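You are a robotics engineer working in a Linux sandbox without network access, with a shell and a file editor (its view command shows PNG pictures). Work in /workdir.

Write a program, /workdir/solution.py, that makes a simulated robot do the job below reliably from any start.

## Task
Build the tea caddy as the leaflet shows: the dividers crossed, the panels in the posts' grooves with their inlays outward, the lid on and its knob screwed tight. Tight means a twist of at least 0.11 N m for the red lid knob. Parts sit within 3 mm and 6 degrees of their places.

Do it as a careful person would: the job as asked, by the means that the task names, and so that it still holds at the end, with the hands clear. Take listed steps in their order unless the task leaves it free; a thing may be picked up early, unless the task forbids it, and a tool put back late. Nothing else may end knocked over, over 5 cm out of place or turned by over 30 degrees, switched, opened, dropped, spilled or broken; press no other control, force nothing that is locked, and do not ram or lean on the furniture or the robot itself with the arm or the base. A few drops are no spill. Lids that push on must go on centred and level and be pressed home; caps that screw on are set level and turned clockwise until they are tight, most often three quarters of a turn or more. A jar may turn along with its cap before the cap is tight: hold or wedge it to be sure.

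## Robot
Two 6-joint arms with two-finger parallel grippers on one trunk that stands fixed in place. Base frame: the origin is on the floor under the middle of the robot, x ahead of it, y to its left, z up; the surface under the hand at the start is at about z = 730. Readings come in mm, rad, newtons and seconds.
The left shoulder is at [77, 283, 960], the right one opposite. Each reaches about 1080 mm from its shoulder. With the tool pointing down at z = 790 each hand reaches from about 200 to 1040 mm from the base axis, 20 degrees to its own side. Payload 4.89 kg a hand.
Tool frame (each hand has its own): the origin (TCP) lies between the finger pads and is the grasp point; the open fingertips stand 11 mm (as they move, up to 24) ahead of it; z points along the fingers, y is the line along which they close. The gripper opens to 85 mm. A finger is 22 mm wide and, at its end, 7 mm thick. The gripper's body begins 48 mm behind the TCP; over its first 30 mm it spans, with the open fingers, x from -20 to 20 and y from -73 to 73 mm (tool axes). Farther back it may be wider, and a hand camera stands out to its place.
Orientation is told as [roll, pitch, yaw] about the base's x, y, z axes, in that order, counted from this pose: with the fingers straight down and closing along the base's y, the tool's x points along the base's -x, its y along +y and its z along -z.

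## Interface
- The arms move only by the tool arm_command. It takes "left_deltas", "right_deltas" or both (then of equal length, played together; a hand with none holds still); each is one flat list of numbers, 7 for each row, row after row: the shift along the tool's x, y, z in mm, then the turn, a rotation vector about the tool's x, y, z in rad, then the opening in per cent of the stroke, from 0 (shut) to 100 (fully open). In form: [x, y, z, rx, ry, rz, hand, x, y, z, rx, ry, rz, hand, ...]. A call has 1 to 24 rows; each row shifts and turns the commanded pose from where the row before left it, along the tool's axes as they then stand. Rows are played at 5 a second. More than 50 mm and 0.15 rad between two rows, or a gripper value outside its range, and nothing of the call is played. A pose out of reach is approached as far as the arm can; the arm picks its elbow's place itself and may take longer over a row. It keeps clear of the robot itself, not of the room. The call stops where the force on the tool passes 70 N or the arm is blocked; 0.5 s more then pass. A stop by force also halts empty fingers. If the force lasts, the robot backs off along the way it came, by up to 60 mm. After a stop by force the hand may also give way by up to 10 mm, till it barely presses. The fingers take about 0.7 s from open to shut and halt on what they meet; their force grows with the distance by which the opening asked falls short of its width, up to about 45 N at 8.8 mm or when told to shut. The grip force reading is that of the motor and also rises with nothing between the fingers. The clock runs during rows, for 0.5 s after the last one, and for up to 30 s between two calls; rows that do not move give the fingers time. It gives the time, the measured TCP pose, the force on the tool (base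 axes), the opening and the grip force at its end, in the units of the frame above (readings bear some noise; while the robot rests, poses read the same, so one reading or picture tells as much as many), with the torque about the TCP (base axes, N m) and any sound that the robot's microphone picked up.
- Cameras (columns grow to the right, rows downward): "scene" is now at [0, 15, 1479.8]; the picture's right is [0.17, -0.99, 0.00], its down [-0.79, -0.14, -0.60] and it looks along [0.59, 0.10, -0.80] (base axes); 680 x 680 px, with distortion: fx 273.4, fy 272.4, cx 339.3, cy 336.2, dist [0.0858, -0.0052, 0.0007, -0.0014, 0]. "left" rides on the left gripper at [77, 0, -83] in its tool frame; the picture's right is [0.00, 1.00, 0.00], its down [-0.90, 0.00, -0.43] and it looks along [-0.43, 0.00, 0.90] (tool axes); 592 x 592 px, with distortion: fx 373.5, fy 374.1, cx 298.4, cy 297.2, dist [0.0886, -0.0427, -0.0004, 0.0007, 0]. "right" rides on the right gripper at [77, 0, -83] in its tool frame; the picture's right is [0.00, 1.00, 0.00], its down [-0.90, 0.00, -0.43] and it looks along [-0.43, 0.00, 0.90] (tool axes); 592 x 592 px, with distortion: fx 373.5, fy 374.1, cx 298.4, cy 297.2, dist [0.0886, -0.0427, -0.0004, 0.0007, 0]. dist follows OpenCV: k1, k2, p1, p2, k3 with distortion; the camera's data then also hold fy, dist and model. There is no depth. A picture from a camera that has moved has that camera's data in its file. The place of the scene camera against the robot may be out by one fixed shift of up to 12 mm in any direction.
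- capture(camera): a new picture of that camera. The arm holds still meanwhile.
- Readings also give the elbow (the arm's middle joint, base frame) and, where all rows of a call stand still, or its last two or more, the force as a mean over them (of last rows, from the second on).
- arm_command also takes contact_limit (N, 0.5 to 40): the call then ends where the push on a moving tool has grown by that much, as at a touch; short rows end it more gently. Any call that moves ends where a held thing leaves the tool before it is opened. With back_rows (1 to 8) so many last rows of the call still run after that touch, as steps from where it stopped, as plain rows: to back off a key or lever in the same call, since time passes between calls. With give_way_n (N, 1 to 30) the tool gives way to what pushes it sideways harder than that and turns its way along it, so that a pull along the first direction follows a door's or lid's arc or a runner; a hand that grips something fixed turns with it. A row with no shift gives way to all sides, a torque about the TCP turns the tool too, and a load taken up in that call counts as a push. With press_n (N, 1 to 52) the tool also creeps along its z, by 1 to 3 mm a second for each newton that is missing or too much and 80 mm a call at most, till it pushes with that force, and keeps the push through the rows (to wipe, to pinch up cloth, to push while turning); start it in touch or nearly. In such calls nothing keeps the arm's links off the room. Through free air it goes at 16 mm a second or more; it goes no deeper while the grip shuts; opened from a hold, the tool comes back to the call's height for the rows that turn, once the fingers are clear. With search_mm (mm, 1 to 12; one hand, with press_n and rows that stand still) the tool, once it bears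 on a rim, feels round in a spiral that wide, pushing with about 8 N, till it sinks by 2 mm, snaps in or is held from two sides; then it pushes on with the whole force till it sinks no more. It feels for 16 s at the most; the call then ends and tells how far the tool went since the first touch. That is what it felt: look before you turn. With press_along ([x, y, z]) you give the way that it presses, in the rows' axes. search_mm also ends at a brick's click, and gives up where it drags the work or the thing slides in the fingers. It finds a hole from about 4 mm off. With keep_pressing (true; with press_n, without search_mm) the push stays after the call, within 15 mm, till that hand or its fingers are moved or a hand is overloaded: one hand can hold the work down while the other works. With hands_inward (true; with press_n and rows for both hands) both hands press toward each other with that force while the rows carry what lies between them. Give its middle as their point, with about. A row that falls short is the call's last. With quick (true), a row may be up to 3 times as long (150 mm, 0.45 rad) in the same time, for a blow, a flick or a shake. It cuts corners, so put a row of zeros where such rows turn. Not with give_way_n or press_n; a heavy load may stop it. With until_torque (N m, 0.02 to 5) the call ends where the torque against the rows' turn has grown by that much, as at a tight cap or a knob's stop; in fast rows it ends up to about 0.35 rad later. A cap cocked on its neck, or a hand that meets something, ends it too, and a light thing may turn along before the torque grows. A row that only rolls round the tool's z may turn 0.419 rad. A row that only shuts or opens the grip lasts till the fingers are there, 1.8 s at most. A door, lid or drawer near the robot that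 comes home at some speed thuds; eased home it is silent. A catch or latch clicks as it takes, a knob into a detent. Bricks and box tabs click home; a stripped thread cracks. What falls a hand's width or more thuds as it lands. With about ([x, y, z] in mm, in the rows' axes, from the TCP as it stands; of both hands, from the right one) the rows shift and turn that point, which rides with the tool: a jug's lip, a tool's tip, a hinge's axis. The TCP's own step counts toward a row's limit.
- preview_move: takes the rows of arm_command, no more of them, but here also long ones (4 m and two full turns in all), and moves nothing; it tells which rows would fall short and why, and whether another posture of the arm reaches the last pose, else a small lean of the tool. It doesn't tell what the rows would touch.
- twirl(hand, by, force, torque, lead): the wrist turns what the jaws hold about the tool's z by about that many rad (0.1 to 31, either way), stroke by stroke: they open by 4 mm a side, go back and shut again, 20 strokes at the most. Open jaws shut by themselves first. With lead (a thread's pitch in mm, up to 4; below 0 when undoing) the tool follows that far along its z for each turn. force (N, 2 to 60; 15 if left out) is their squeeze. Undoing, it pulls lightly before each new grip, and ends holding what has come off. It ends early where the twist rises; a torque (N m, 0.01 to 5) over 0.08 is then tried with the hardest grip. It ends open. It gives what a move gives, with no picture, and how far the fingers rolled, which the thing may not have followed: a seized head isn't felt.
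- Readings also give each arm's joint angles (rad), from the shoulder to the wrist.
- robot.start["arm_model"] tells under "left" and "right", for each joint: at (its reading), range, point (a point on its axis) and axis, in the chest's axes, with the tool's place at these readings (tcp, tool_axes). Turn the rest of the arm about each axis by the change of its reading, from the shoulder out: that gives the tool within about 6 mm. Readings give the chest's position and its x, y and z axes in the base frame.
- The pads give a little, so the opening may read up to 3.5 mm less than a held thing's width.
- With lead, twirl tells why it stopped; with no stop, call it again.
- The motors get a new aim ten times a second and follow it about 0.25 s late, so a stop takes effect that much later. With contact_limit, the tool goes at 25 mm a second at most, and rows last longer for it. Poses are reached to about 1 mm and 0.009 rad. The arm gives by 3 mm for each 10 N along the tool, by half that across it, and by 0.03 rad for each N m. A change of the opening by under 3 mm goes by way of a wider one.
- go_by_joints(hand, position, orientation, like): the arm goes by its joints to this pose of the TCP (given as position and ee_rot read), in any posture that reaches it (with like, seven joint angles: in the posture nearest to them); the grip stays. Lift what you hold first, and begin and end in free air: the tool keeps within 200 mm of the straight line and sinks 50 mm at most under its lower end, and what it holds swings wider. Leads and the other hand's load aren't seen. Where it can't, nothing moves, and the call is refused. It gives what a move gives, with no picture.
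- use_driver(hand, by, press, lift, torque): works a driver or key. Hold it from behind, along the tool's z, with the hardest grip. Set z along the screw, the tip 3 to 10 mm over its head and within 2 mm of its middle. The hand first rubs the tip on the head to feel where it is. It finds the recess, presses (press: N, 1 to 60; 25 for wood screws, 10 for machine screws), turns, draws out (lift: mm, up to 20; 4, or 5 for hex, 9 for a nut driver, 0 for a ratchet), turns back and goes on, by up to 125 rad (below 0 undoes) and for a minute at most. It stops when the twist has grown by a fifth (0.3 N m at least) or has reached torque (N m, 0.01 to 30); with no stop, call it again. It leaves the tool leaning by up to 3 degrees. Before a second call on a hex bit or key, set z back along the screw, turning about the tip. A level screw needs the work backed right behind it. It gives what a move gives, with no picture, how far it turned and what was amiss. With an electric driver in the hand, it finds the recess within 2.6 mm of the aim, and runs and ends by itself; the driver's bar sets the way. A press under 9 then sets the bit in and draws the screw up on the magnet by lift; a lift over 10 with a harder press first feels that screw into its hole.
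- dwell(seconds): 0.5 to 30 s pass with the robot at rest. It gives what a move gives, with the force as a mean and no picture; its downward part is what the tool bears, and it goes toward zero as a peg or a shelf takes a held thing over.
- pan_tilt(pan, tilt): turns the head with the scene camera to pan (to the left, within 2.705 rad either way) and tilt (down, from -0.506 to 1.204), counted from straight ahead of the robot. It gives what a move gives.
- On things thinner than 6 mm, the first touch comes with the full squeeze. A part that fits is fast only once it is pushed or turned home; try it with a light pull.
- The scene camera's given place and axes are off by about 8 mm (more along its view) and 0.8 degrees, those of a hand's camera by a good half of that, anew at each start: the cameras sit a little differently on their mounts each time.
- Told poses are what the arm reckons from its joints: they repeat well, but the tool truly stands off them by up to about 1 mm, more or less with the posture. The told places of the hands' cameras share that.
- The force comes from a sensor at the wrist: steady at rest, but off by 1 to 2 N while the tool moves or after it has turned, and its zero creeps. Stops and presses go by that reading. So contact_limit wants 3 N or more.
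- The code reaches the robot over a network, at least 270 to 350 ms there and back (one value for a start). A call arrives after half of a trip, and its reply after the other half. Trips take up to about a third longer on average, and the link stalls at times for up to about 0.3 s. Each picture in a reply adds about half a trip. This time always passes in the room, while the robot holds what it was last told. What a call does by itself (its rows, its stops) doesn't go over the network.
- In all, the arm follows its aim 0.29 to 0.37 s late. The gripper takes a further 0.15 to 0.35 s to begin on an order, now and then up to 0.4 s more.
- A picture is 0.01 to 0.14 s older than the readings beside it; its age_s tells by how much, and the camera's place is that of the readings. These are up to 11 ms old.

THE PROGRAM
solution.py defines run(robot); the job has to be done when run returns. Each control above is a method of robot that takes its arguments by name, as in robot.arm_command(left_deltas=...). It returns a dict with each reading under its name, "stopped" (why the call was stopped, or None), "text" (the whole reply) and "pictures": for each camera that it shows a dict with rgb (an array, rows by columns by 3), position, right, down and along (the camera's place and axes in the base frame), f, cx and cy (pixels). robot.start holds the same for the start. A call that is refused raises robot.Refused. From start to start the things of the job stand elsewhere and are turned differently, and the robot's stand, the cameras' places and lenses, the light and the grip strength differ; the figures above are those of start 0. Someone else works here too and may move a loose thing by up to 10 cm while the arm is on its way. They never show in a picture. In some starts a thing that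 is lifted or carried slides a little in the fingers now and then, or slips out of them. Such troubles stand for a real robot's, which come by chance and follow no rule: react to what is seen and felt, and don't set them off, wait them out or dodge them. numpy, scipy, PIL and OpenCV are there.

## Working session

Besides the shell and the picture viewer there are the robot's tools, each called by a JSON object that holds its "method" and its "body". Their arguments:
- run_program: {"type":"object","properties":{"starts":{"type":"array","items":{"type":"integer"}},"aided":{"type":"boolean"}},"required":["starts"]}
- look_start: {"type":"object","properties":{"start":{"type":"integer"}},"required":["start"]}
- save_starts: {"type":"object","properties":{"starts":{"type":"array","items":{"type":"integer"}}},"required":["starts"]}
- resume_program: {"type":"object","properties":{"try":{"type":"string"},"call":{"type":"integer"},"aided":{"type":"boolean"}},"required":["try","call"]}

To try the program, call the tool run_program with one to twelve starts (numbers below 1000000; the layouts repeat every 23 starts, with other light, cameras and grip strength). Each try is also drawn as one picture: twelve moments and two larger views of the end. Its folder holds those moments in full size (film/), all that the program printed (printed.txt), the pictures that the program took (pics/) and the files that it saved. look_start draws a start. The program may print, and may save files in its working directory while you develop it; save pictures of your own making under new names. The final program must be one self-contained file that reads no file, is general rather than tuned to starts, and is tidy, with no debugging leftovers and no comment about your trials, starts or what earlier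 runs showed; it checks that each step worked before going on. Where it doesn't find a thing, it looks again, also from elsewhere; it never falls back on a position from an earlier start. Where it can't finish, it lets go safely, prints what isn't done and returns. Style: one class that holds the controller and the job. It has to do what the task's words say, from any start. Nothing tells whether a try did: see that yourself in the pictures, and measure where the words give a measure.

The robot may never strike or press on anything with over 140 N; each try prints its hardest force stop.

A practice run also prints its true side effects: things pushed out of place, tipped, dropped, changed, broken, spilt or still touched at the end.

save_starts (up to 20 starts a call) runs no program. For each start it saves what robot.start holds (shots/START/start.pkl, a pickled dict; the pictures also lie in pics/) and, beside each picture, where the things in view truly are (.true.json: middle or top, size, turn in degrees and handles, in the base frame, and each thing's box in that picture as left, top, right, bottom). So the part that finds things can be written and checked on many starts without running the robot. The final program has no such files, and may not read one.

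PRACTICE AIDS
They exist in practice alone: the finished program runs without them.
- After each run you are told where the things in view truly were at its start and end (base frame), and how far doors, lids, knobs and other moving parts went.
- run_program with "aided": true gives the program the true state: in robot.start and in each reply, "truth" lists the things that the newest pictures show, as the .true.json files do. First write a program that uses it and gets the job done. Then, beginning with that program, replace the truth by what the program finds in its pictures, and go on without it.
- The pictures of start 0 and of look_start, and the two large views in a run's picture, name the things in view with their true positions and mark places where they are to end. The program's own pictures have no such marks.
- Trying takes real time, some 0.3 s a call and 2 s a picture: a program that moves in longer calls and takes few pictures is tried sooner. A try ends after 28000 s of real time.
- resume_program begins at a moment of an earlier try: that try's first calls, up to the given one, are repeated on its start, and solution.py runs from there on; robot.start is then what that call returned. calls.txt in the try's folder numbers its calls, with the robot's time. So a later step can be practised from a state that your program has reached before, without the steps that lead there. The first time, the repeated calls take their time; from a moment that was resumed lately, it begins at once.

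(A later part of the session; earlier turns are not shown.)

```bash
cd /workdir; cat src/c_pic.py src/d0_class.py src/d_eyes.py
```

```text
# ---------------------------------------------------------------- pictures

def project(view, points):
    lens = view.lens
    seen = (points - view.pose[:3, 3]) @ view.pose[:3, :3]
    depth = np.maximum(seen[..., 2], 1)
    x, y = seen[..., 0] / depth, seen[..., 1] / depth
    k1, k2, p1, p2, k3 = lens.dist
    r = np.minimum(x * x + y * y, 2)
    bend = 1 + r * (k1 + r * (k2 + r * k3))
    return np.stack([lens.f * (x * bend + 2 * p1 * x * y + p2 * r + 2 * p2 * x * x) + lens.cx,
                     lens.fy * (y * bend + 2 * p2 * x * y + p1 * r + 2 * p1 * y * y) + lens.cy], -1)


def in_picture(view, pixels, border=4):
    return ((pixels > border) & (pixels < np.array(view.image.shape[1::-1]) - border - 1)).all(-1)


def sample(image, pixels):
    return cv2.remap(image, pixels.astype(np.float32), None, cv2.INTER_LINEAR,
                     borderMode=cv2.BORDER_REPLICATE)


def smooth(view):
    return cv2.GaussianBlur(view.image.astype(np.float32), (0, 0), 0.7)


def tint(rgb):
    red, green, blue = np.moveaxis(np.log(rgb.astype(np.float32) + 4), -1, 0)
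    return np.stack([green, red - green, blue - green], -1)


def colour_votes(image, board_tint):
    """For each colour and each second pixel: from -1, surely not it, to 1.

    A pixel whose red is clipped may be redder than it shows, and glare counts as pale.
    """
    def misfit(shade):
        errors = tints - shade[:, None, None]
        errors[1, clipped] = np.maximum(errors[1, clipped], 0)
        return (errors ** 2).sum(0)

    small = cv2.GaussianBlur(image, (0, 0), 0.9)[::2, ::2]
    spread, clipped = np.float32([0.22, 0.05, 0.055]), small[..., 0] > 246
    tints = np.moveaxis((tint(small) - board_tint) / spread, -1, 0).copy()
    misfits = [np.min([misfit(shade) for shade in np.float32(shades) / spread], 0)
               for shades in COLOURS.values()]
    likely = (1 + np.array(misfits) / 4) ** -3.5
    votes = np.clip(2.5 * likely / (likely.max(0) + 1e-3) - 1, -1, 1)
    glare = clipped & (small[..., 1] > 222)
    votes[:, glare] = [[{"pale": 1, "paper": 0}.get(name, -1)] for name in COLOURS]
    return votes.astype(np.float16)


def covered(view, boxes, grow=3):
    """Mask, at half size, of the pixels that the boxes cover."""
    mask = np.zeros(view.votes.shape[1:], np.uint8)
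    points = placed(boxes, grid(*[(-1, 0, 1)] * 3))
    ahead = (points - view.pose[:3, 3]) @ view.pose[:3, 2] > 10
    for pixels, use in zip(np.clip(project(view, points) / 2, -3000, 3000).astype(np.int32), ahead):
        if use.sum() > 2:
            cv2.fillConvexPoly(mask, cv2.convexHull(pixels[use]), 1)
    return cv2.dilate(mask, np.ones((grow, grow), np.uint8)) > 0


def cast_votes(shape, poses, view, votes, spots=slice(None)):
    """The votes for the shape's spots at each pose."""
    pixels = project(view, placed(poses, shape.spots[spots]))
    cells = np.clip(pixels / 2 + 0.5, 0, np.array(votes.shape[:0:-1]) - 1).astype(int)
    return votes[shape.colours[spots], cells[..., 1], cells[..., 0]] * np.float32(in_picture(view, pixels))


def colour_score(shape, poses, polls, spots=slice(None)):
    """How well the polls, pairs of a view and its votes, show the shape at each pose: 1 at best."""
    cast = np.array([cast_votes(shape, poses, *poll, spots) for poll in polls])
    return cast.sum((0, 2)) / (abs(cast).sum((0, 2)) + 0.4 * cast.shape[2])


def coverage(shape, poses, polls):
    """How much of the pictures the shape's colours explain at each pose."""
    total = 0
    for view, votes in polls:
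        sight = ((view.pose[:3, 3] - poses[:, None, :3, 3]) @ poses[:, :3, :3])[:, 0]
        size = abs(unit(sight)) @ (1 / shape.half)
        total = total + size * cast_votes(shape, poses, view, votes).mean(1)
    return total


def edge_pixels(view, poses, edges):
    """Where edge points fall in the picture, and the normals of the edges there."""
    pixels = project(view, placed(poses, edges[:, :3]))
    along = unit(project(view, placed(poses, edges[:, :3] + 0.2 * edges[:, 3:])) - pixels)
    return pixels, along[..., ::-1] * (-1, 1)


def contrast(one_side, other_side):
    """The step between two colours, 1 for a clear edge."""
    return norm(one_side - other_side, axis=-1) / (4 + 0.05 * norm(one_side + other_side, axis=-1))


def edge_score(view, image, poses, edges, width=1.0):
    """For each pose, the edge points that the picture bears out, less a toll for every point."""
    if not len(edges):
        return np.zeros(len(poses))
    pixels, normals = edge_pixels(view, poses, edges)
    step = contrast(sample(image, pixels + width * normals), sample(image, pixels - width * normals))
    return (step / (step + 0.6) - 0.35).sum(-1)


def nearest_edges(image, pixels, normals, radius):
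    """Offset along each normal to the best edge within the radius, and the trust in it."""
    offsets = np.arange(-radius - 1, radius + 1.1, 0.5)
    across = pixels[:, None] + offsets[:, None] * normals[:, None]
    along = normals[:, None, ::-1] * (-1, 1)
    profile = sum(sample(image, across + k * along) for k in (-1, 0, 1)) / 3
    slope = norm(profile[:, 2:] - profile[:, :-2], axis=-1)
    before, here, after, offsets = slope[:, :-2], slope[:, 1:-1], slope[:, 2:], offsets[2:-2]
    strength = np.minimum(2 * contrast(profile[:, 3:-1], profile[:, 1:-3]), 2)
    strength *= (here >= before) & (here >= after)
    best = np.arange(len(pixels)), (strength * np.exp(-(offsets / radius) ** 2)).argmax(1)
    peak = 0.25 * (before - after)[best] / np.minimum((before - 2 * here + after)[best], -1e-6)
    return offsets[best[1]] + np.clip(peak, -0.5, 0.5), np.clip(strength[best] - 0.2, 0, 1)


# ---------------------------------------------------------------- the controller and the job

SURFACE = 730.0                                   # about the table's height
SWAY = (0.3, 0.3, 0.3, 0.001, 0.001, 0.001)       # error of a camera's told pose
TURN_STEP = 0.5 * DEGREE                          # the arm takes whole millimetres and half degrees
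FINGER_PLAY = 7.0                                 # between an open finger and the part
SKEWS = (0.22, -0.22)                             # rad, by which shutting fingers may turn a part
TWIST = 0.17                                      # N m, to tighten the knob
HOPS = [0.12 * k ** 0.75 * np.array([np.cos(2.4 * k), np.sin(2.4 * k)]) for k in range(22)]   # a spiral


class Mishap(Exception):
    """A step did not go as planned."""


class CaddyBuilder:
    def __init__(self, robot):
        self.robot, self.reading = robot, robot.start
        self.random = np.random.default_rng(0)
        self.side, self.opening, self.held, self.astray = 1, STROKE, None, None
        self.mount, self.bias = np.zeros(6), np.zeros((2, 3))
        self.board_tint = np.array([4.85, -0.02, -0.07])
        self.base = Record(shape=BASE, pose=None)
        self.leaflet = Record(shape=LEAFLET, pose=None)
        self.parts = [Record(kind=kind, shape=shape, pose=None, trail=[], sure=False, step=None)
                      for kind, shape in PARTS.items() for _ in range(1 if kind in ("lid", "knob") else 4)]
        self.lid, self.knob = self.parts[0], self.parts[-1]

    # ------------------------------------------------------------ moving

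    @property
    def hand(self):
        return "left" if self.side > 0 else "right"

    @property
    def gap(self):
        return float(np.clip(self.reading[self.hand + "_finger_gap"], 0, STROKE))

    @property
    def told_tool(self):
        turn = Rotation.from_euler("xyz", self.reading[self.hand + "_ee_rot"]).as_rotvec()
        return frame(self.reading[self.hand + "_position"], turn) @ DOWN

    @property
    def tool(self):
        """The TCP's pose, set right by the last picture."""
        return moved(self.told_tool, *self.bias)

    def play(self, poses, **options):
        """Lead the TCP through the poses; return why the arm stopped short, or None."""
        start = self.tool
        steps = inv(np.array([start, *poses[:-1]])) @ np.array(poses)
        rows = np.column_stack([steps[:, :3, 3], turn_of(steps),
                                np.full(len(steps), 100 * self.opening / STROKE)])
        for first in range(0, len(rows), 24):
            deltas = {self.hand + "_deltas": rows[first:first + 24].ravel().tolist()}
            self.reading = self.robot.arm_command(**deltas, **options)
            if self.reading["stopped"]:
                break
        if self.held:
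            self.held.pose = self.tool @ self.held.grip
            if self.gap < 0.6 * self.held.width:
                part, self.held = self.held, None
                ends = np.array([self.tool, start])[:, :2, 3]
                part.pose, *part.trail = frame(np.insert(ends, 2, self.base.pose[2, 3], 1), turn_of(part.pose))
                raise Mishap(f"the {part.kind} slipped out of the fingers")
        return self.reading["stopped"]

    def glide(self, poses):
        """A move through free air."""
        stopped = self.play(poses)
        if stopped:
            raise Mishap(stopped)

    def grip(self, opening):
        self.opening = float(np.clip(opening, 0, STROKE))
        self.play([self.tool])

    def rise(self, height):
        count = int(height // 30) + 1
        self.glide(moved(self.tool, np.outer(np.ceil(np.arange(1, count + 1) * height / count), Z)))

    def lower(self, steps, limit):
        """Go down by these steps, in whole millimetres; return whether something was touched."""
        return bool(self.play(moved(self.tool, -np.outer(np.cumsum(steps), Z)), contact_limit=limit))

    def load(self):
        """The boxes of the hand and of what it holds, in the tool's frame."""
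        held = [self.held.grip @ self.held.shape.boxes] if self.held else []
        return np.vstack([finger_boxes(self.gap), finger_boxes(self.opening), HAND_BOXES, *held])

    def lifted(self, tools):
        """The poses, raised where need be so that hand and load pass over every part."""
        tops = heights(self.solids(self.leaflet, self.held))[1]
        ceiling = max(tops.max(), self.base.pose[2, 3] + 55) + 18
        lowest = heights(tools[..., None, :, :] @ self.load())[0].min(-1)
        return moved(tools, np.maximum(ceiling - lowest, 0)[..., None] * Z)

    def passable(self, tools):
        leaflet, load = self.leaflet.pose @ LEAFLET.boxes, self.load()
        return all(clearance(np.vstack([tool @ load, link_boxes(tool, self.side)]), leaflet) > 4
                   for tool in tools)

    def get_clear(self):
        height = self.lifted(self.tool)[2, 3] - self.tool[2, 3]
        if height > 3:
            self.rise(height)

    def travel(self, goal):
        """Go up, then over everything to above the goal, round the leaflet if need be."""
        self.get_clear()
        end = self.lifted(goal)
        middle = tool_line(self.tool, end, self.side)
        middle = middle[len(middle) // 2]
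        detours = [[moved(middle, self.base.pose[:3, :3] @ (0, -aside, up))]
                   for aside, up in ((60, 0), (130, 0), (130, 120), (220, 120))]
        for detour in [[]] + detours:
            stations = [self.tool, *detour, end]
            path = self.lifted(np.vstack([tool_line(a, b, self.side)
                                          for a, b in zip(stations, stations[1:])]))
            if self.passable(path[:-1]):
                ahead = [self.tool, *path]
                return self.glide(np.vstack([tool_line(a, b, self.side) for a, b in zip(ahead, path)]))
        raise Mishap("there is no free way past the leaflet")

    def park(self):
        """Lift the hand and draw it back to its own side."""
        self.opening = STROKE
        high = moved(self.tool, Z * max(0, 1080 - self.tool[2, 3]))
        rest = frame((450, 420 * self.side, 1080)) @ DOWN
        self.glide([*tool_line(self.tool, high, self.side), *tool_line(high, rest, self.side)])

    # ------------------------------------------------------------ seeing

    def make_view(self, picture, mount):
        axes = np.array([picture["right"], picture["down"], picture["along"]]).T
        told = frame(picture["position"], turn_of(axes))
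        lens = Record(f=picture["f"], fy=picture.get("fy", picture["f"]), cx=picture["cx"],
                      cy=picture["cy"], dist=picture.get("dist", np.zeros(5)))
        return Record(image=np.asarray(picture["rgb"], np.uint8), lens=lens, told=told,
                      pose=told @ frame(mount[:3], mount[3:]), sway=np.zeros(6),
                      fingers=np.zeros((0, 4, 4)))

    def grade(self, view):
        """Sort the picture's pixels into colours, with the work board as the grey card."""
        points = placed(self.base.pose, grid(np.arange(-380, 400, 20), np.arange(-90, 180, 20),
                                             [BOARD_TOP]))
        pixels = project(view, points)
        bare = in_picture(view, pixels)
        bare[bare] = ~hidden(np.vstack([self.solids(), view.fingers]), view.pose[:3, 3], points[bare])
        if bare.sum() >= 20:
            self.board_tint = np.median(tint(sample(view.image, pixels[None, bare])[0]), 0)
        view.votes = colour_votes(view.image, self.board_tint)

    def others(self, *without):
        """The things on the table whose place is known."""
        return [thing for thing in (self.base, self.leaflet, *self.parts)
                if thing.pose is not None and not any(thing is other for other in without)]

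    def solids(self, *without):
        """The boxes of the table, the board, the board's fittings and the things, in this order."""
        return np.vstack([self.base.pose @ JIG.boxes]
                         + [thing.pose @ thing.shape.boxes for thing in self.others(*without)])

    def polls(self, thing, views, on_top):
        """The views' colour votes, without those that other things or the background explain.

        If the thing may lie on top of the base or of a part, these explain only their own colours.
        """
        table, board, *fittings = self.base.pose @ JIG.boxes
        cells = frame(grid(np.linspace(-0.875, 0.875, 8), np.linspace(-0.75, 0.75, 4), [1]))
        tiles, pale, polls = cells @ box(0.125, 0.25, 0.001), list(COLOURS).index("pale"), []
        for view in views:
            votes = view.votes * ~covered(view, np.vstack([fittings, view.fingers]))
            for other in self.others(thing):
                mask = covered(view, other.pose @ other.shape.boxes)
                free = ~other.shape.hues & (on_top and other is not self.leaflet)
                votes[:, mask] = np.maximum(votes[:, mask], 0) * free[:, None]
            votes[(votes > 0) & ~covered(view, table @ tiles, 1)] = 0
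            votes[pale][(votes[pale] > 0) & ~covered(view, board @ tiles, 1)] = 0
            polls.append((view, votes))
        return polls

    def outline(self, thing, view):
        """The thing's edge points, in its own frame, that the view should show."""
        eye, shape = view.pose[:3, 3], thing.shape
        sight = placed(inv(thing.pose), eye[None]) - shape.curved[:, :3]
        rim = dot(sight, shape.curved[:, 6:9]) * dot(sight, shape.curved[:, 9:]) < 0
        edges = np.vstack([shape.edges, shape.curved[rim, :6]])
        points = placed(thing.pose, edges[:, :3])
        pixels = project(view, points)
        shown = in_picture(view, pixels)
        boxes = np.vstack([self.solids(thing), thing.pose @ shape.boxes, view.fingers])
        shown[shown] = ~hidden(boxes, eye, points[shown])
        return edges[shown][np.unique(pixels[shown] // 2 @ (1, 1000), return_index=True)[1]]

    def fit(self, thing, views, slack=0, sway=0, mount=0, axes=np.eye(3), radii=(6, 4, 2, 2)):
        """Lay the thing's edges on those in the pictures, and return the edge score.

        slack, sway and mount are the expected errors (3 shifts, 3 turns) of the thing's pose along
        the axes, of each view's pose and of the camera's mount; what has none stays as it is.
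        thing.seen then tells whether the pictures bear the thing out.
        """
        start = thing.pose
        spread = np.concatenate([np.zeros(6) + s for s in [slack, mount] + [sway] * len(views)])
        state = np.concatenate([np.zeros(6), self.mount] + [view.sway for view in views])
        shown = [(i, view, smooth(view), edges) for i, view in enumerate(views)
                 if len(edges := self.outline(thing, view))]
        for radius in radii if shown else ():
            slopes, offsets, trust = [], [], []
            for i, view, image, edges in shown:
                points = placed(thing.pose, edges[:, :3])
                pixels, normals = edge_pixels(view, thing.pose, edges)
                pull = dot(project(view, points + 0.1 * np.eye(3)[:, None]) - pixels, normals).T / 0.1
                own, seen = (np.hstack([pull @ turn, np.cross(points - pivot[:3, 3], pull) @ turn])
                             for pivot, turn in ((thing.pose, axes), (view.pose, view.pose[:3, :3])))
                slope = np.zeros((len(edges), len(state)))
                slope[:, :6], slope[:, 6:12], slope[:, 12 + 6 * i:18 + 6 * i] = own, -seen, -seen
                slopes.append(slope * spread)
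                for store, found in zip((offsets, trust), nearest_edges(image, pixels, normals, radius)):
                    store.append(found)
            slopes, offsets, trust = np.vstack(slopes), np.hstack(offsets), np.hstack(trust)
            prior = np.divide(state, spread, out=np.zeros_like(state), where=spread > 0)
            step = np.zeros_like(state)
            for scale in (radius, radius / 2, radius / 3, radius / 3):
                weighted = slopes.T * trust / (1 + ((offsets - slopes @ step) / scale) ** 2) ** 2
                step = np.linalg.solve(weighted @ slopes + np.eye(len(state)), weighted @ offsets - prior)
            state = state + step * spread
            thing.pose, self.mount = moved(start, axes @ state[:3], axes @ state[3:6]), state[6:12]
            if np.any(sway):
                for view, own_sway in zip(views, state[12:].reshape(-1, 6)):
                    view.sway = own_sway
                    view.pose = view.told @ frame(*np.split(self.mount + own_sway, 2))
        score = sum(edge_score(view, image, thing.pose[None], edges)[0] for _, view, image, edges in shown)
        thing.seen = score > 5 + 0.08 * sum(len(edges) for *_, edges in shown)
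        return score

    def climb(self, score, pose, spread, axes=np.eye(3), rounds=5, count=250):
        """Random search for the best scoring pose near the given one."""
        for shrink in 0.6 ** np.arange(rounds):
            steps = self.random.normal(size=(count, 6)) * spread * shrink
            steps[0] = 0
            tries = moved(pose, steps[:, :3] @ axes.T, steps[:, 3:] @ axes.T)
            scores = score(tries)
            pose = tries[scores.argmax()]
        return pose, scores.max()

    def board_in(self, view):
        """Rough pose of the base in a scene picture, or None: green felt, dark rim, grey board."""
        def tints(points):
            pixels = project(view, points)
            return tint(sample(view.image, pixels)), in_picture(view, pixels)

        def score(poses):
            found, valid = tints(placed(poses, spots))
            errors = found - expected
            errors = (errors - np.median(errors, 1, keepdims=True)) / (0.4, 0.08, 0.08)
            return (valid / (1 + dot(errors, errors))).mean(1)

        xs = np.linspace(-385, 385, 12)
        swatches = {"green": grid((-30, 0, 30), (-30, 0, 30), [5]),
                    "dark": placed(spins(Z, 4), grid([66], (-66, -22, 22), [0])).reshape(-1, 3),
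                    "board": grid(xs, (-98, 176), [BOARD_TOP]),
                    "pale": grid(xs, (-130, 210), [TABLE_TOP])}
        spots = np.vstack(list(swatches.values()))
        expected = np.array([COLOURS[name][name == "pale"] for name in swatches for _ in swatches[name]])
        places = grid(np.arange(250, 1150, 12), np.arange(-800, 800, 12), [SURFACE - TABLE_TOP])
        felt, valid = tints(places[:, None] + swatches["green"])
        redder = tints(places[:, None] + swatches["dark"])[0][..., 1].mean(1) - felt[..., 1].mean(1)
        tries = products(frame(places[np.argsort(-redder * valid.all(1))[:60]]), spins(Z, 72))
        pose, quality = self.climb(score, tries[score(tries).argmax()], (6, 6, 0, 0, 0, 0.03))
        return pose if quality > 0.3 else None

    def sight_base(self, view):
        """Set the view's pose by the base in it, and return where the view first put the base."""
        def score(poses):
            return colour_score(BASE, poses, [(view, view.votes)])

        before = view.pose
        tries = moved(self.base.pose, grid(np.arange(-60, 61, 5), np.arange(-60, 61, 5), [0]))
        seen, quality = self.climb(score, tries[score(tries).argmax()], (4, 4, 3, 0, 0, 0.04))
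        if quality < 0.3:
            return None
        view.pose = self.base.pose @ inv(seen) @ view.pose
        offset = inv(view.told) @ view.pose
        view.sway = np.hstack([offset[:3, 3], turn_of(offset)]) - self.mount
        self.fit(self.base, [view], sway=[30] * 3 + [0.1] * 3, radii=(8, 5, 3))
        return before @ inv(view.pose) @ self.base.pose

    def calibrate(self, views):
        """Fit the base's pose and the camera's mount to views from all round the base."""
        for slack, radii in (((30, 30, 5, 0, 0, 0.1), (3, 3, 2)), ((3, 3, 3, 0, 0, 0.01), (2, 2))):
            self.fit(self.base, views, slack, SWAY, [6] * 3 + [0.012] * 3, radii=radii)

    def find_leaflet(self, views):
        """The leaflet stands on the table behind the board."""
        def score(poses):
            return colour_score(LEAFLET, poses, polls)

        polls = [(view, view.votes * ~covered(view, view.fingers)) for view in views]
        places = frame(grid(np.arange(-300, 301, 25), np.arange(200, 451, 15), [TABLE_TOP]))
        tries = self.base.pose @ products(places, frame(turn=np.outer(np.linspace(-0.6, 0.6, 13), Z)))
        pose, quality = self.climb(score, tries[score(tries).argmax()], (12, 8, 0, 0, 0, 0.05))
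        if quality > 0.4:
            self.leaflet.pose = pose

    def ground(self, step):
        """Points on the table, the board and the base where a part's middle may rest."""
        places, points = grid(*[np.arange(*span, step) for span in TABLE]), []
        for spans, top in ((((-48, 48),) * 2, 5), (((-80, 80),) * 2, 0), (BOARD, BOARD_TOP),
                           (TABLE, TABLE_TOP)):
            points.append(np.insert(places[beyond(spans, places) < 7], 2, top, axis=1))
            places = places[beyond(spans, places) > 0]
        return placed(self.base.pose, np.vstack(points))

    def rack_poses(self, part):
        """The poses in which the part stands in a rack of its kind."""
        if part.kind not in RACKS:
            return np.zeros((0, 4, 4))
        places = grid([RACKS[part.kind].x], RACK_ROWS, [BOARD_TOP + part.shape.half[2]])
        return self.base.pose @ frame(places)

    def search(self, part, views, near, within, askew=False):
        """Poses in which the part's colours show in the views, one for each way of resting.

        An askew part may be propped up by other things, or lie on them.
        """
        def score(poses):
            return (coverage if askew else colour_score)(shape, poses, polls)

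        shape, polls, ground, found = part.shape, self.polls(part, views, askew), self.ground(6), []
        ground = ground[norm(ground[:, :2] - near[:2], axis=1) < within]
        if askew:
            ground = np.vstack([ground + height * Z for height in range(4, 80, 10)])
        spread = (4, 4, 5, 0.3, 0.3, 0.15) if askew else (3, 3, 0, 0, 0, 0.12)
        for rest in shape.rests if len(ground) else ():
            places = frame(ground + Z * (abs(UP[rest][2, :3]) @ shape.half))
            order = np.argsort(-colour_score(shape, places @ UP[rest], polls, slice(1)))
            tries = products(places[order[:900 if askew else 300]], spins(Z, 24) @ UP[rest])
            pose, _ = self.climb(score, tries[score(tries).argmax()], spread, count=1500 if askew else 250)
            found.append(pose)
        found = np.reshape([*found, *self.rack_poses(part)], (-1, 4, 4))
        found = found[norm(found[:, :2, 3] - near[:2], axis=1) < within + 20]
        if not len(found):
            return []
        quality = colour_score(shape, found, polls)
        apart = norm(found[:, :3, 3] - found[quality.argmax(), :3, 3], axis=1)
        rivals = askew | (quality > quality.max() - 0.2) & (apart < 60)
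        return [found[i] for i in np.argsort(-quality) if quality[i] > 0.4 and rivals[i]]

    def settle(self, part, views, spread, slack, axes=np.eye(3), count=200, ceiling=np.inf):
        """Measure a part whose pose is known to about the spread; return its edge score."""
        def score(poses):
            total = sum(edge_score(view, image, poses, edges, 1.5) for view, image, edges in shown)
            return np.where(poses[:, 2, 3] < ceiling, total, -np.inf)

        shown = [(view, smooth(view), self.outline(part, view)) for view in views]
        part.pose, _ = self.climb(score, part.pose, spread, axes, 4, count)
        return self.fit(part, views, slack, axes=axes, radii=(4, 3, 2))

    def track(self, part, view, slack, spread, axes=np.eye(3), ceiling=np.inf):
        """Measure a part that should be within the slack of its pose.

        Return whether it has clearly shifted instead, by something like the spread and with its
        middle no higher than the ceiling.
        """
        score = self.fit(part, [view], slack, axes=axes, radii=(4, 3, 2))
        steady = part.pose, part.seen
        gain = self.settle(part, [view], spread, slack, axes, 1200, ceiling) - score
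        distance, angle = gap_between(part.pose, steady[0])
        shifted = gain > 3 + 0.03 * abs(score) and distance + 30 * angle > 1.3 and part.pose[2, 3] < ceiling
        if not shifted:
            part.pose, part.seen = steady
        return shifted

    def recognise(self, part, views, poses):
        """Give the part the pose, of these and their look-alikes, that the edges bear out best.

        Unless it then stands clearly upright or flat, the fit is shaken out of false minima.
        """
        def rated(score):
            depth = -clearance(part.pose @ part.shape.boxes, solids, 0)
            return Record(pose=part.pose, seen=part.seen and depth < 3, score=score - 3 * max(depth - 1, 0))

        def better(best, other):
            return other if (other.seen, other.score) > (best.seen, best.score) else best

        part.pose, solids, swing = poses[0], self.solids(part, self.leaflet), 3 / part.shape.half.max()
        views = sorted(views, key=lambda view: -len(self.outline(part, view)))[:4]
        best = Record(seen=False, score=-np.inf)
        for part.pose in products(poses, part.shape.alike):
            spread = (1.5, 1.5, 0, 0, 0, 3 / part.shape.half[0])
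            if is_askew(part.pose):
                spread = (2, 2, 2, 0.1, 0.1, swing)
            best = better(best, rated(self.settle(part, views, spread, (3, 3, 2, 0.06, 0.06, 0.2))))
        for shake in np.linspace(2, 0.5, 40) if is_askew(best.pose) or not best.seen else ():
            alike = part.shape.alike[self.random.integers(len(part.shape.alike))]
            shift, turn = self.random.normal(size=(2, 3)) * shake
            part.pose = moved(best.pose, 2.5 * shift, 1.5 * swing * turn) @ alike
            self.fit(part, views, (10, 10, 10, 0.3, 0.3, 0.3), radii=(10, 7, 5, 3))
            best = better(best, rated(self.fit(part, views, (3, 3, 3, 0.1, 0.1, 0.1), radii=(3, 2))))
        part.pose, part.seen = best.pose, best.seen

    def identify(self, part, views, within):
        """Find the part in the views, within a distance from where it was."""
        known = part.pose
        poses = self.search(part, views, known[:3, 3], within)
        if part is self.astray:
            poses += self.search(part, views, known[:3, 3], within, askew=True)
        self.recognise(part, views, poses + [known])
```

```bash
cd /workdir; cat src/e_look.py src/f_plan.py
```

```text
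    # ------------------------------------------------------------ looking

    def adopt(self, view):
        """Take the tool's pose from the view's."""
        tool, told = view.pose @ inv(CAMERA @ frame(self.mount[:3], self.mount[3:])), self.told_tool
        self.bias = tool[:3, 3] - told[:3, 3], turn_of(tool @ inv(told))
        view.fingers = tool @ finger_boxes(max(self.gap - 1.5, 0))
        if self.held:
            self.held.pose = tool @ self.held.grip

    def look(self, by_base=False):
        """A picture from where the hand is; by_base makes the base in it the measure of all."""
        picture = self.robot.capture(camera=self.hand)["pictures"][self.hand]
        view = self.make_view(picture, self.mount)
        self.adopt(view)
        if by_base:
            self.fit(self.base, [view], sway=3 * np.array(SWAY), radii=(5, 3, 2))
            self.adopt(view)
        self.grade(view)
        return view

    def bearing(self, point):
        """The direction from the shoulder to a point."""
        return np.arctan2(point[1] - 420 * self.side, point[0] - 60)

    def look_at(self, point, distance, bearing, dip, subject=None, by_base=False):
        """A picture of a point, from as near to the wanted direction as the arm can get."""
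        changes = grid(np.arange(-120, 121, 12) * DEGREE, np.arange(-24, 33, 8) * DEGREE, (1, 0.8, 1.25))
        changes = changes[np.argsort(abs(changes - (0, 0, 1)) @ (1, 1.5, 1.5))]
        tools = (frame(point, np.outer(bearing + changes[:, 0], Z))
                 @ frame(turn=np.outer(dip + changes[:, 1] - QUARTER, Y)) @ DOWN
                 @ frame(np.outer(-distance * changes[:, 2], Z), QUARTER * Z) @ inv(CAMERA))
        self.opening, solids = STROKE, self.solids(subject, self.base)
        tools = self.lifted(tools)
        arm = arm_at(tools, self.side)
        tools = tools[arm.able & (arm.reach < 795) & (abs(arm.roll) < 2.6) & (lean_of(tools) < 0.9)]
        for fussy, tool in product((bool(subject), False), tools):
            blocked = fussy and hidden(solids, (tool @ CAMERA)[:3, 3], point[None] + 10 * Z)[0]
            if not blocked and self.passable([tool]):
                self.travel(tool)
                return self.look(by_base)
        raise Mishap("no viewpoint is in reach")

    def find_board(self):
        """Find the base with the head camera, choose the arm for the job and park the other."""
        picture = self.robot.start["pictures"]["scene"]
        for pan in (0.0, 0.6, -0.6, None):
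            self.base.pose = self.board_in(self.make_view(picture, np.zeros(6)))
            if self.base.pose is not None:
                break
            if pan is None:
                raise Mishap("the work board was not found")
            for self.side in (1, -1):
                self.park()
            self.reading = self.robot.pan_tilt(pan=pan, tilt=0.9)
            picture = self.robot.capture(camera="scene")["pictures"]["scene"]
        self.side = -1 if self.base.pose[1, 3] > 0 else 1
        self.park()
        self.side = -self.side
        # Until the leaflet is found it may stand anywhere behind the board.
        self.leaflet.pose = self.base.pose @ frame((0, 240, TABLE_TOP)) @ np.diag([1.6, 1, 1, 1])

    def circle_base(self):
        """Views from all round the base, which fix its pose and the camera's mount."""
        views = []
        for turn, dip, distance in ((0, 65, 300), (-90, 82, 240), (-90, 48, 240), (0, 45, 240),
                                    (90, 48, 240), (90, 82, 240)):
            middle = self.base.pose[:3, 3]
            view = self.look_at(middle, distance, self.bearing(middle) + turn * DEGREE, dip * DEGREE)
            seen = self.sight_base(view)
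            if seen is not None and not views:
                self.base.pose = frame([*seen[:2, 3], middle[2]], turn_of(seen) * Z)
                seen = self.sight_base(view)
            if seen is not None:
                views.append(view)
        if len(views) < 4:
            raise Mishap("the hand camera does not show the base")
        self.calibrate(views)
        return views

    def sweep(self, turn=0):
        """Views of the whole table: where each aims and which way it looks, in the jig's frame."""
        aims = ((400, -50, 125), (210, -80, 125), (-20, -110, 115), (-255, -50, 115), (-255, 100, 130),
                (-220, 210, 170), (-20, 230, 150), (190, 210, 170), (400, 180, 160))
        yaw = turn_of(self.base.pose)[2]
        return [self.look_at(placed(self.base.pose, np.array([[x, y, 0]]))[0], 330,
                             yaw + (bearing + turn) * DEGREE, 55 * DEGREE) for x, y, bearing in aims]

    def take_stock(self, views):
        """Find every part that is not built in yet."""
        self.find_leaflet(views)
        loose = [part for part in self.parts if not part.step]
        for part in loose:
            part.pose = None
        for part in loose:
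            middle = self.base.pose[:3, 3]
            poses = self.search(part, views, middle, np.inf) or self.search(part, views, middle, 300, True)
            if poses:
                self.recognise(part, views, poses)
                part.sure = any(gap_between(part.pose, rack)[0] < 5 for rack in self.rack_poses(part))
                if not part.seen:
                    part.pose = None

    def look_round(self):
        self.astray = None
        self.take_stock(self.sweep(self.random.uniform(-40, 40)))

    def side_views(self, part, distance):
        place = part.pose[:3, 3]
        return [self.look_at(place, distance, self.bearing(place) + turn * DEGREE, 52 * DEGREE, part)
                for turn in (-45, 45)]

    def find_near(self, part):
        """Look closely at a part from two sides, and farther round if it is not where it was."""
        for distance, within in ((190, 120), (300, 250), (190, 120)):
            known, views = part.pose, self.side_views(part, distance)
            self.identify(part, views, within)
            part.sure = part.seen and distance < 200 and gap_between(part.pose, known)[0] < 50
            if not part.seen:
                part.pose = known
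            if part.sure or not part.seen and distance > 200:
                return

    def find(self, part):
        """Look for a part where it was, then where it may have fallen, then everywhere."""
        places, part.trail = [part.pose, *part.trail], []
        for part.pose in places:
            self.find_near(part)
            if part.sure:
                return
        self.look_round()
    # ------------------------------------------------------------ planning

    def strain(self, tools):
        """How awkward the TCP poses are; infinite where the arm or the grasp won't do."""
        low, high = arm_at(tools, self.side), arm_at(moved(tools, 100 * Z), self.side)
        able = low.able & high.able & (lean_of(tools) < 50 * DEGREE) & (abs(tools[..., 2, 1]) < 0.35)
        cost = (4 * lean_of(tools) + 0.2 * abs(low.roll) + 3 * np.maximum(abs(low.roll) - 2.6, 0)
                + 0.03 * np.maximum(high.reach - 785, 0))
        return np.where(able, cost, np.inf)

    def has_room(self, part, pose, grasp, width, margin):
        """Whether the hand, open and shut, is clear of everything with the part at this pose."""
        tool, solids = pose @ grasp, self.solids(part)
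        spread, shut = tool @ finger_boxes(min(width + 2 * FINGER_PLAY, STROKE)), tool @ finger_boxes(width)
        hand, own = tool @ HAND_BOXES, pose @ part.shape.boxes
        floor, others, fingers = solids[:2], solids[2:], np.vstack([spread, shut])
        return (clearance(fingers, others, 5) > margin
                and clearance(fingers, floor, 2) > 1 and clearance(np.vstack([spread, hand]), own, 2) > 1
                and clearance(np.vstack([hand, link_boxes(tool, self.side)]), solids) > 2 + 2 * margin)

    def holds(self, part, pose, final):
        """Grasps of the part at this pose, with their widths and costs."""
        options = [grip for grip in GRIPS[part.kind] if grip.final or not final]
        tools = pose @ np.array([grip.pose for grip in options])
        level = (lean_of(tools) < (10 if final else 50) * DEGREE) & (abs(tools[:, 2, 1]) < 0.35)
        options, tools = [grip for grip, keep in zip(options, level) if keep], tools[level]
        if not options:
            return tools, np.zeros(0), np.zeros(0)
        tips = heights(tools[:, None] @ np.array([finger_boxes(grip.width)[0] for grip in options])[:, None])
        own = pose @ part.shape.boxes
        floor = heights(own)[0].min() - clearance(own, self.base.pose @ JIG.boxes[:2], 0)
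        lift = np.maximum(floor + 1.7 - tips[0][:, 0], 0)
        tools = moved(tools, np.outer(lift, Z))
        anchors = np.array([grip.anchor for grip in options]) @ pose[:3, :3].T
        widths = np.array([grip.width for grip in options], float)
        costs = (self.strain(tools) + norm(anchors[:, :2], axis=1) / 20 - anchors[:, 2] / 30
                 + widths / 40 + lift / 10)
        return inv(pose) @ tools, widths, costs

    def moves(self, part, pose, targets, final, margin):
        """Ways to take the part from this pose to the targets, one for each target, best first."""
        grasps, widths, costs = self.holds(part, pose, final)
        usable = np.argsort(costs)[:min(np.isfinite(costs).sum(), 150)]
        if not len(usable) or not len(targets):
            return
        tools = targets @ grasps[usable, None]
        total = costs[usable, None] + self.strain(tools)
        if final:
            total[lean_of(tools) > 10 * DEGREE] = np.inf
        free, served = {}, set()
        for flat in np.argsort(total, axis=None)[:min(np.isfinite(total).sum(), 3000)]:
            row, target = divmod(flat, len(targets))
            grasp, width = grasps[usable[row]], widths[usable[row]]
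            if row not in free:
                free[row] = self.has_room(part, pose, grasp, width, margin)
            if (free[row] and target not in served
                    and self.has_room(part, targets[target], grasp, width, margin)):
                served.add(target)
                yield Record(part=part, grasp=grasp, reach=inv(part.pose) @ pose @ grasp, width=width,
                             target=targets[target], final=final, cost=total[row, target])

    def level_room(self, points):
        """How far the points are from the board's edge, or from the outskirts of the table."""
        local = placed(inv(self.base.pose), points)
        return np.minimum(abs(beyond(BOARD, local)), -beyond(TABLE, local) - 50)

    def room_round(self, bulk, solids, most):
        """How far a box is from other things and from steps in the ground."""
        level = self.level_room(placed(bulk, grid(*[np.linspace(-1, 1, 9)] * 3))).min()
        return min(level + 2, clearance(bulk[None], solids[2:], most))

    def rests(self, part):
        """Poses in which the part can be put down for a while, on the roomiest places in reach."""
        half, solids, places = part.shape.half, self.solids(part), self.ground(20)
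        reach = arm_at(frame(places + 60 * Z) @ DOWN, self.side).reach
        places, reach = places[abs(reach - 520) < 250], reach[abs(reach - 520) < 250]
        room = [clearance(frame(place)[None] @ box(1, 1, (1, 70)), solids[2:], 90) for place in places]
        worth = np.minimum(room, self.level_room(places) + 20) - ((reach - 540) / 50) ** 2
        lying = np.array([frame(Z * (abs(UP[up][2, :3]) @ half)) @ UP[up] for up in part.shape.stands])
        poses = []
        for _ in range(5):
            spot = places[worth.argmax()]
            worth[norm(places - spot, axis=1) < 70] = -np.inf
            if len(poses) < 50 * len(lying):
                poses += [pose for pose in frame(spot) @ products(spins(Z, 24), lying)
                          if self.room_round(pose @ box(*half), solids, 13) > 12]
        for rack in self.rack_poses(part):
            on_end = rack @ frame(Z * (half[0] - half[2])) @ products(spins(Z, 2), [UP["x"], UP["-x"]])
            if clearance(on_end[0] @ part.shape.boxes, solids[len(JIG.boxes):]) > 10:
                poses += list(on_end)
        return np.reshape(poses, (-1, 4, 4))

    def plan(self, parts, goals):
        """The first move of the shortest chain that takes one of the parts to a goal, or None.

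        As a last resort the fingers come askew, and turn the part a little as they shut.
        """
        def turnovers(part, poses):
            """The least number of rests that the part needs to come to stand as at the goal."""
            upright = np.max(poses[..., 2, :3] @ goals[:, 2, :3].T, -1)
            flat = (part.kind in RACKS) & (abs(poses[..., 2, 1]) > 0.7)
            return np.where(flat, 2, np.round(1 - upright))

        def first_move(part, pose, depth, margin):
            if turnovers(part, pose) > depth:
                return None
            if not depth:
                return next(self.moves(part, pose, goals, True, margin), None)
            if id(part) not in rests:
                rests[id(part)] = self.rests(part)
            targets = rests[id(part)][turnovers(part, rests[id(part)]) < depth]
            for move in islice(self.moves(part, pose, targets, False, margin), 40 // depth):
                if first_move(part, move.target, depth - 1, margin):
                    return move
            return None

        rests = {}
        for depth, margin, skew in (*product(range(4), (4, 1.5), [0]), *product((1, 2), [1.5], SKEWS)):
            found = [move for part in parts
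                     if (move := first_move(part, moved(part.pose, turn=skew * Z), depth, margin))]
            if found:
                return min(found, key=lambda move: move.cost)
        return None

    def plan_drag(self, part):
        """The TCP's poses on a straight way along which a fingertip can slide the part clear."""
        solids, bulk = self.solids(part), part.pose @ box(*part.shape.half)
        top = part.pose[:3, 3] + Z * np.min(part.shape.half / (abs(part.pose[2, :3]) + 1e-9))
        tools = frame(top) @ spins(Z, 12) @ DOWN @ frame(-fingertip(0) * Z)
        hand, options = np.vstack([finger_boxes(0), HAND_BOXES]), []
        for way in (self.base.pose @ spins(Z, 24))[:, :3, 0]:
            for length in range(10, 220, 10):
                if clearance(moved(bulk, length * way + 2 * Z)[None], solids) < -1:
                    break
                worth = self.room_round(moved(bulk, length * way - 3 * Z), solids, 35) - length / 20
                options.append((worth, np.outer(np.arange(0, length + 1, 5), way)))
        options = sorted((option for option in options if len(option[1]) > 5), key=lambda option: -option[0])
        for (_, shifts), tool in product(options[:60], tools[np.argsort(self.strain(tools))]):
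            path = moved(tool, shifts)
            if np.isfinite(self.strain(path)).all() and clearance(products(path[::2], hand), solids) > 1:
                return path
        raise Mishap(f"no way was found to grasp the {part.kind}")
```

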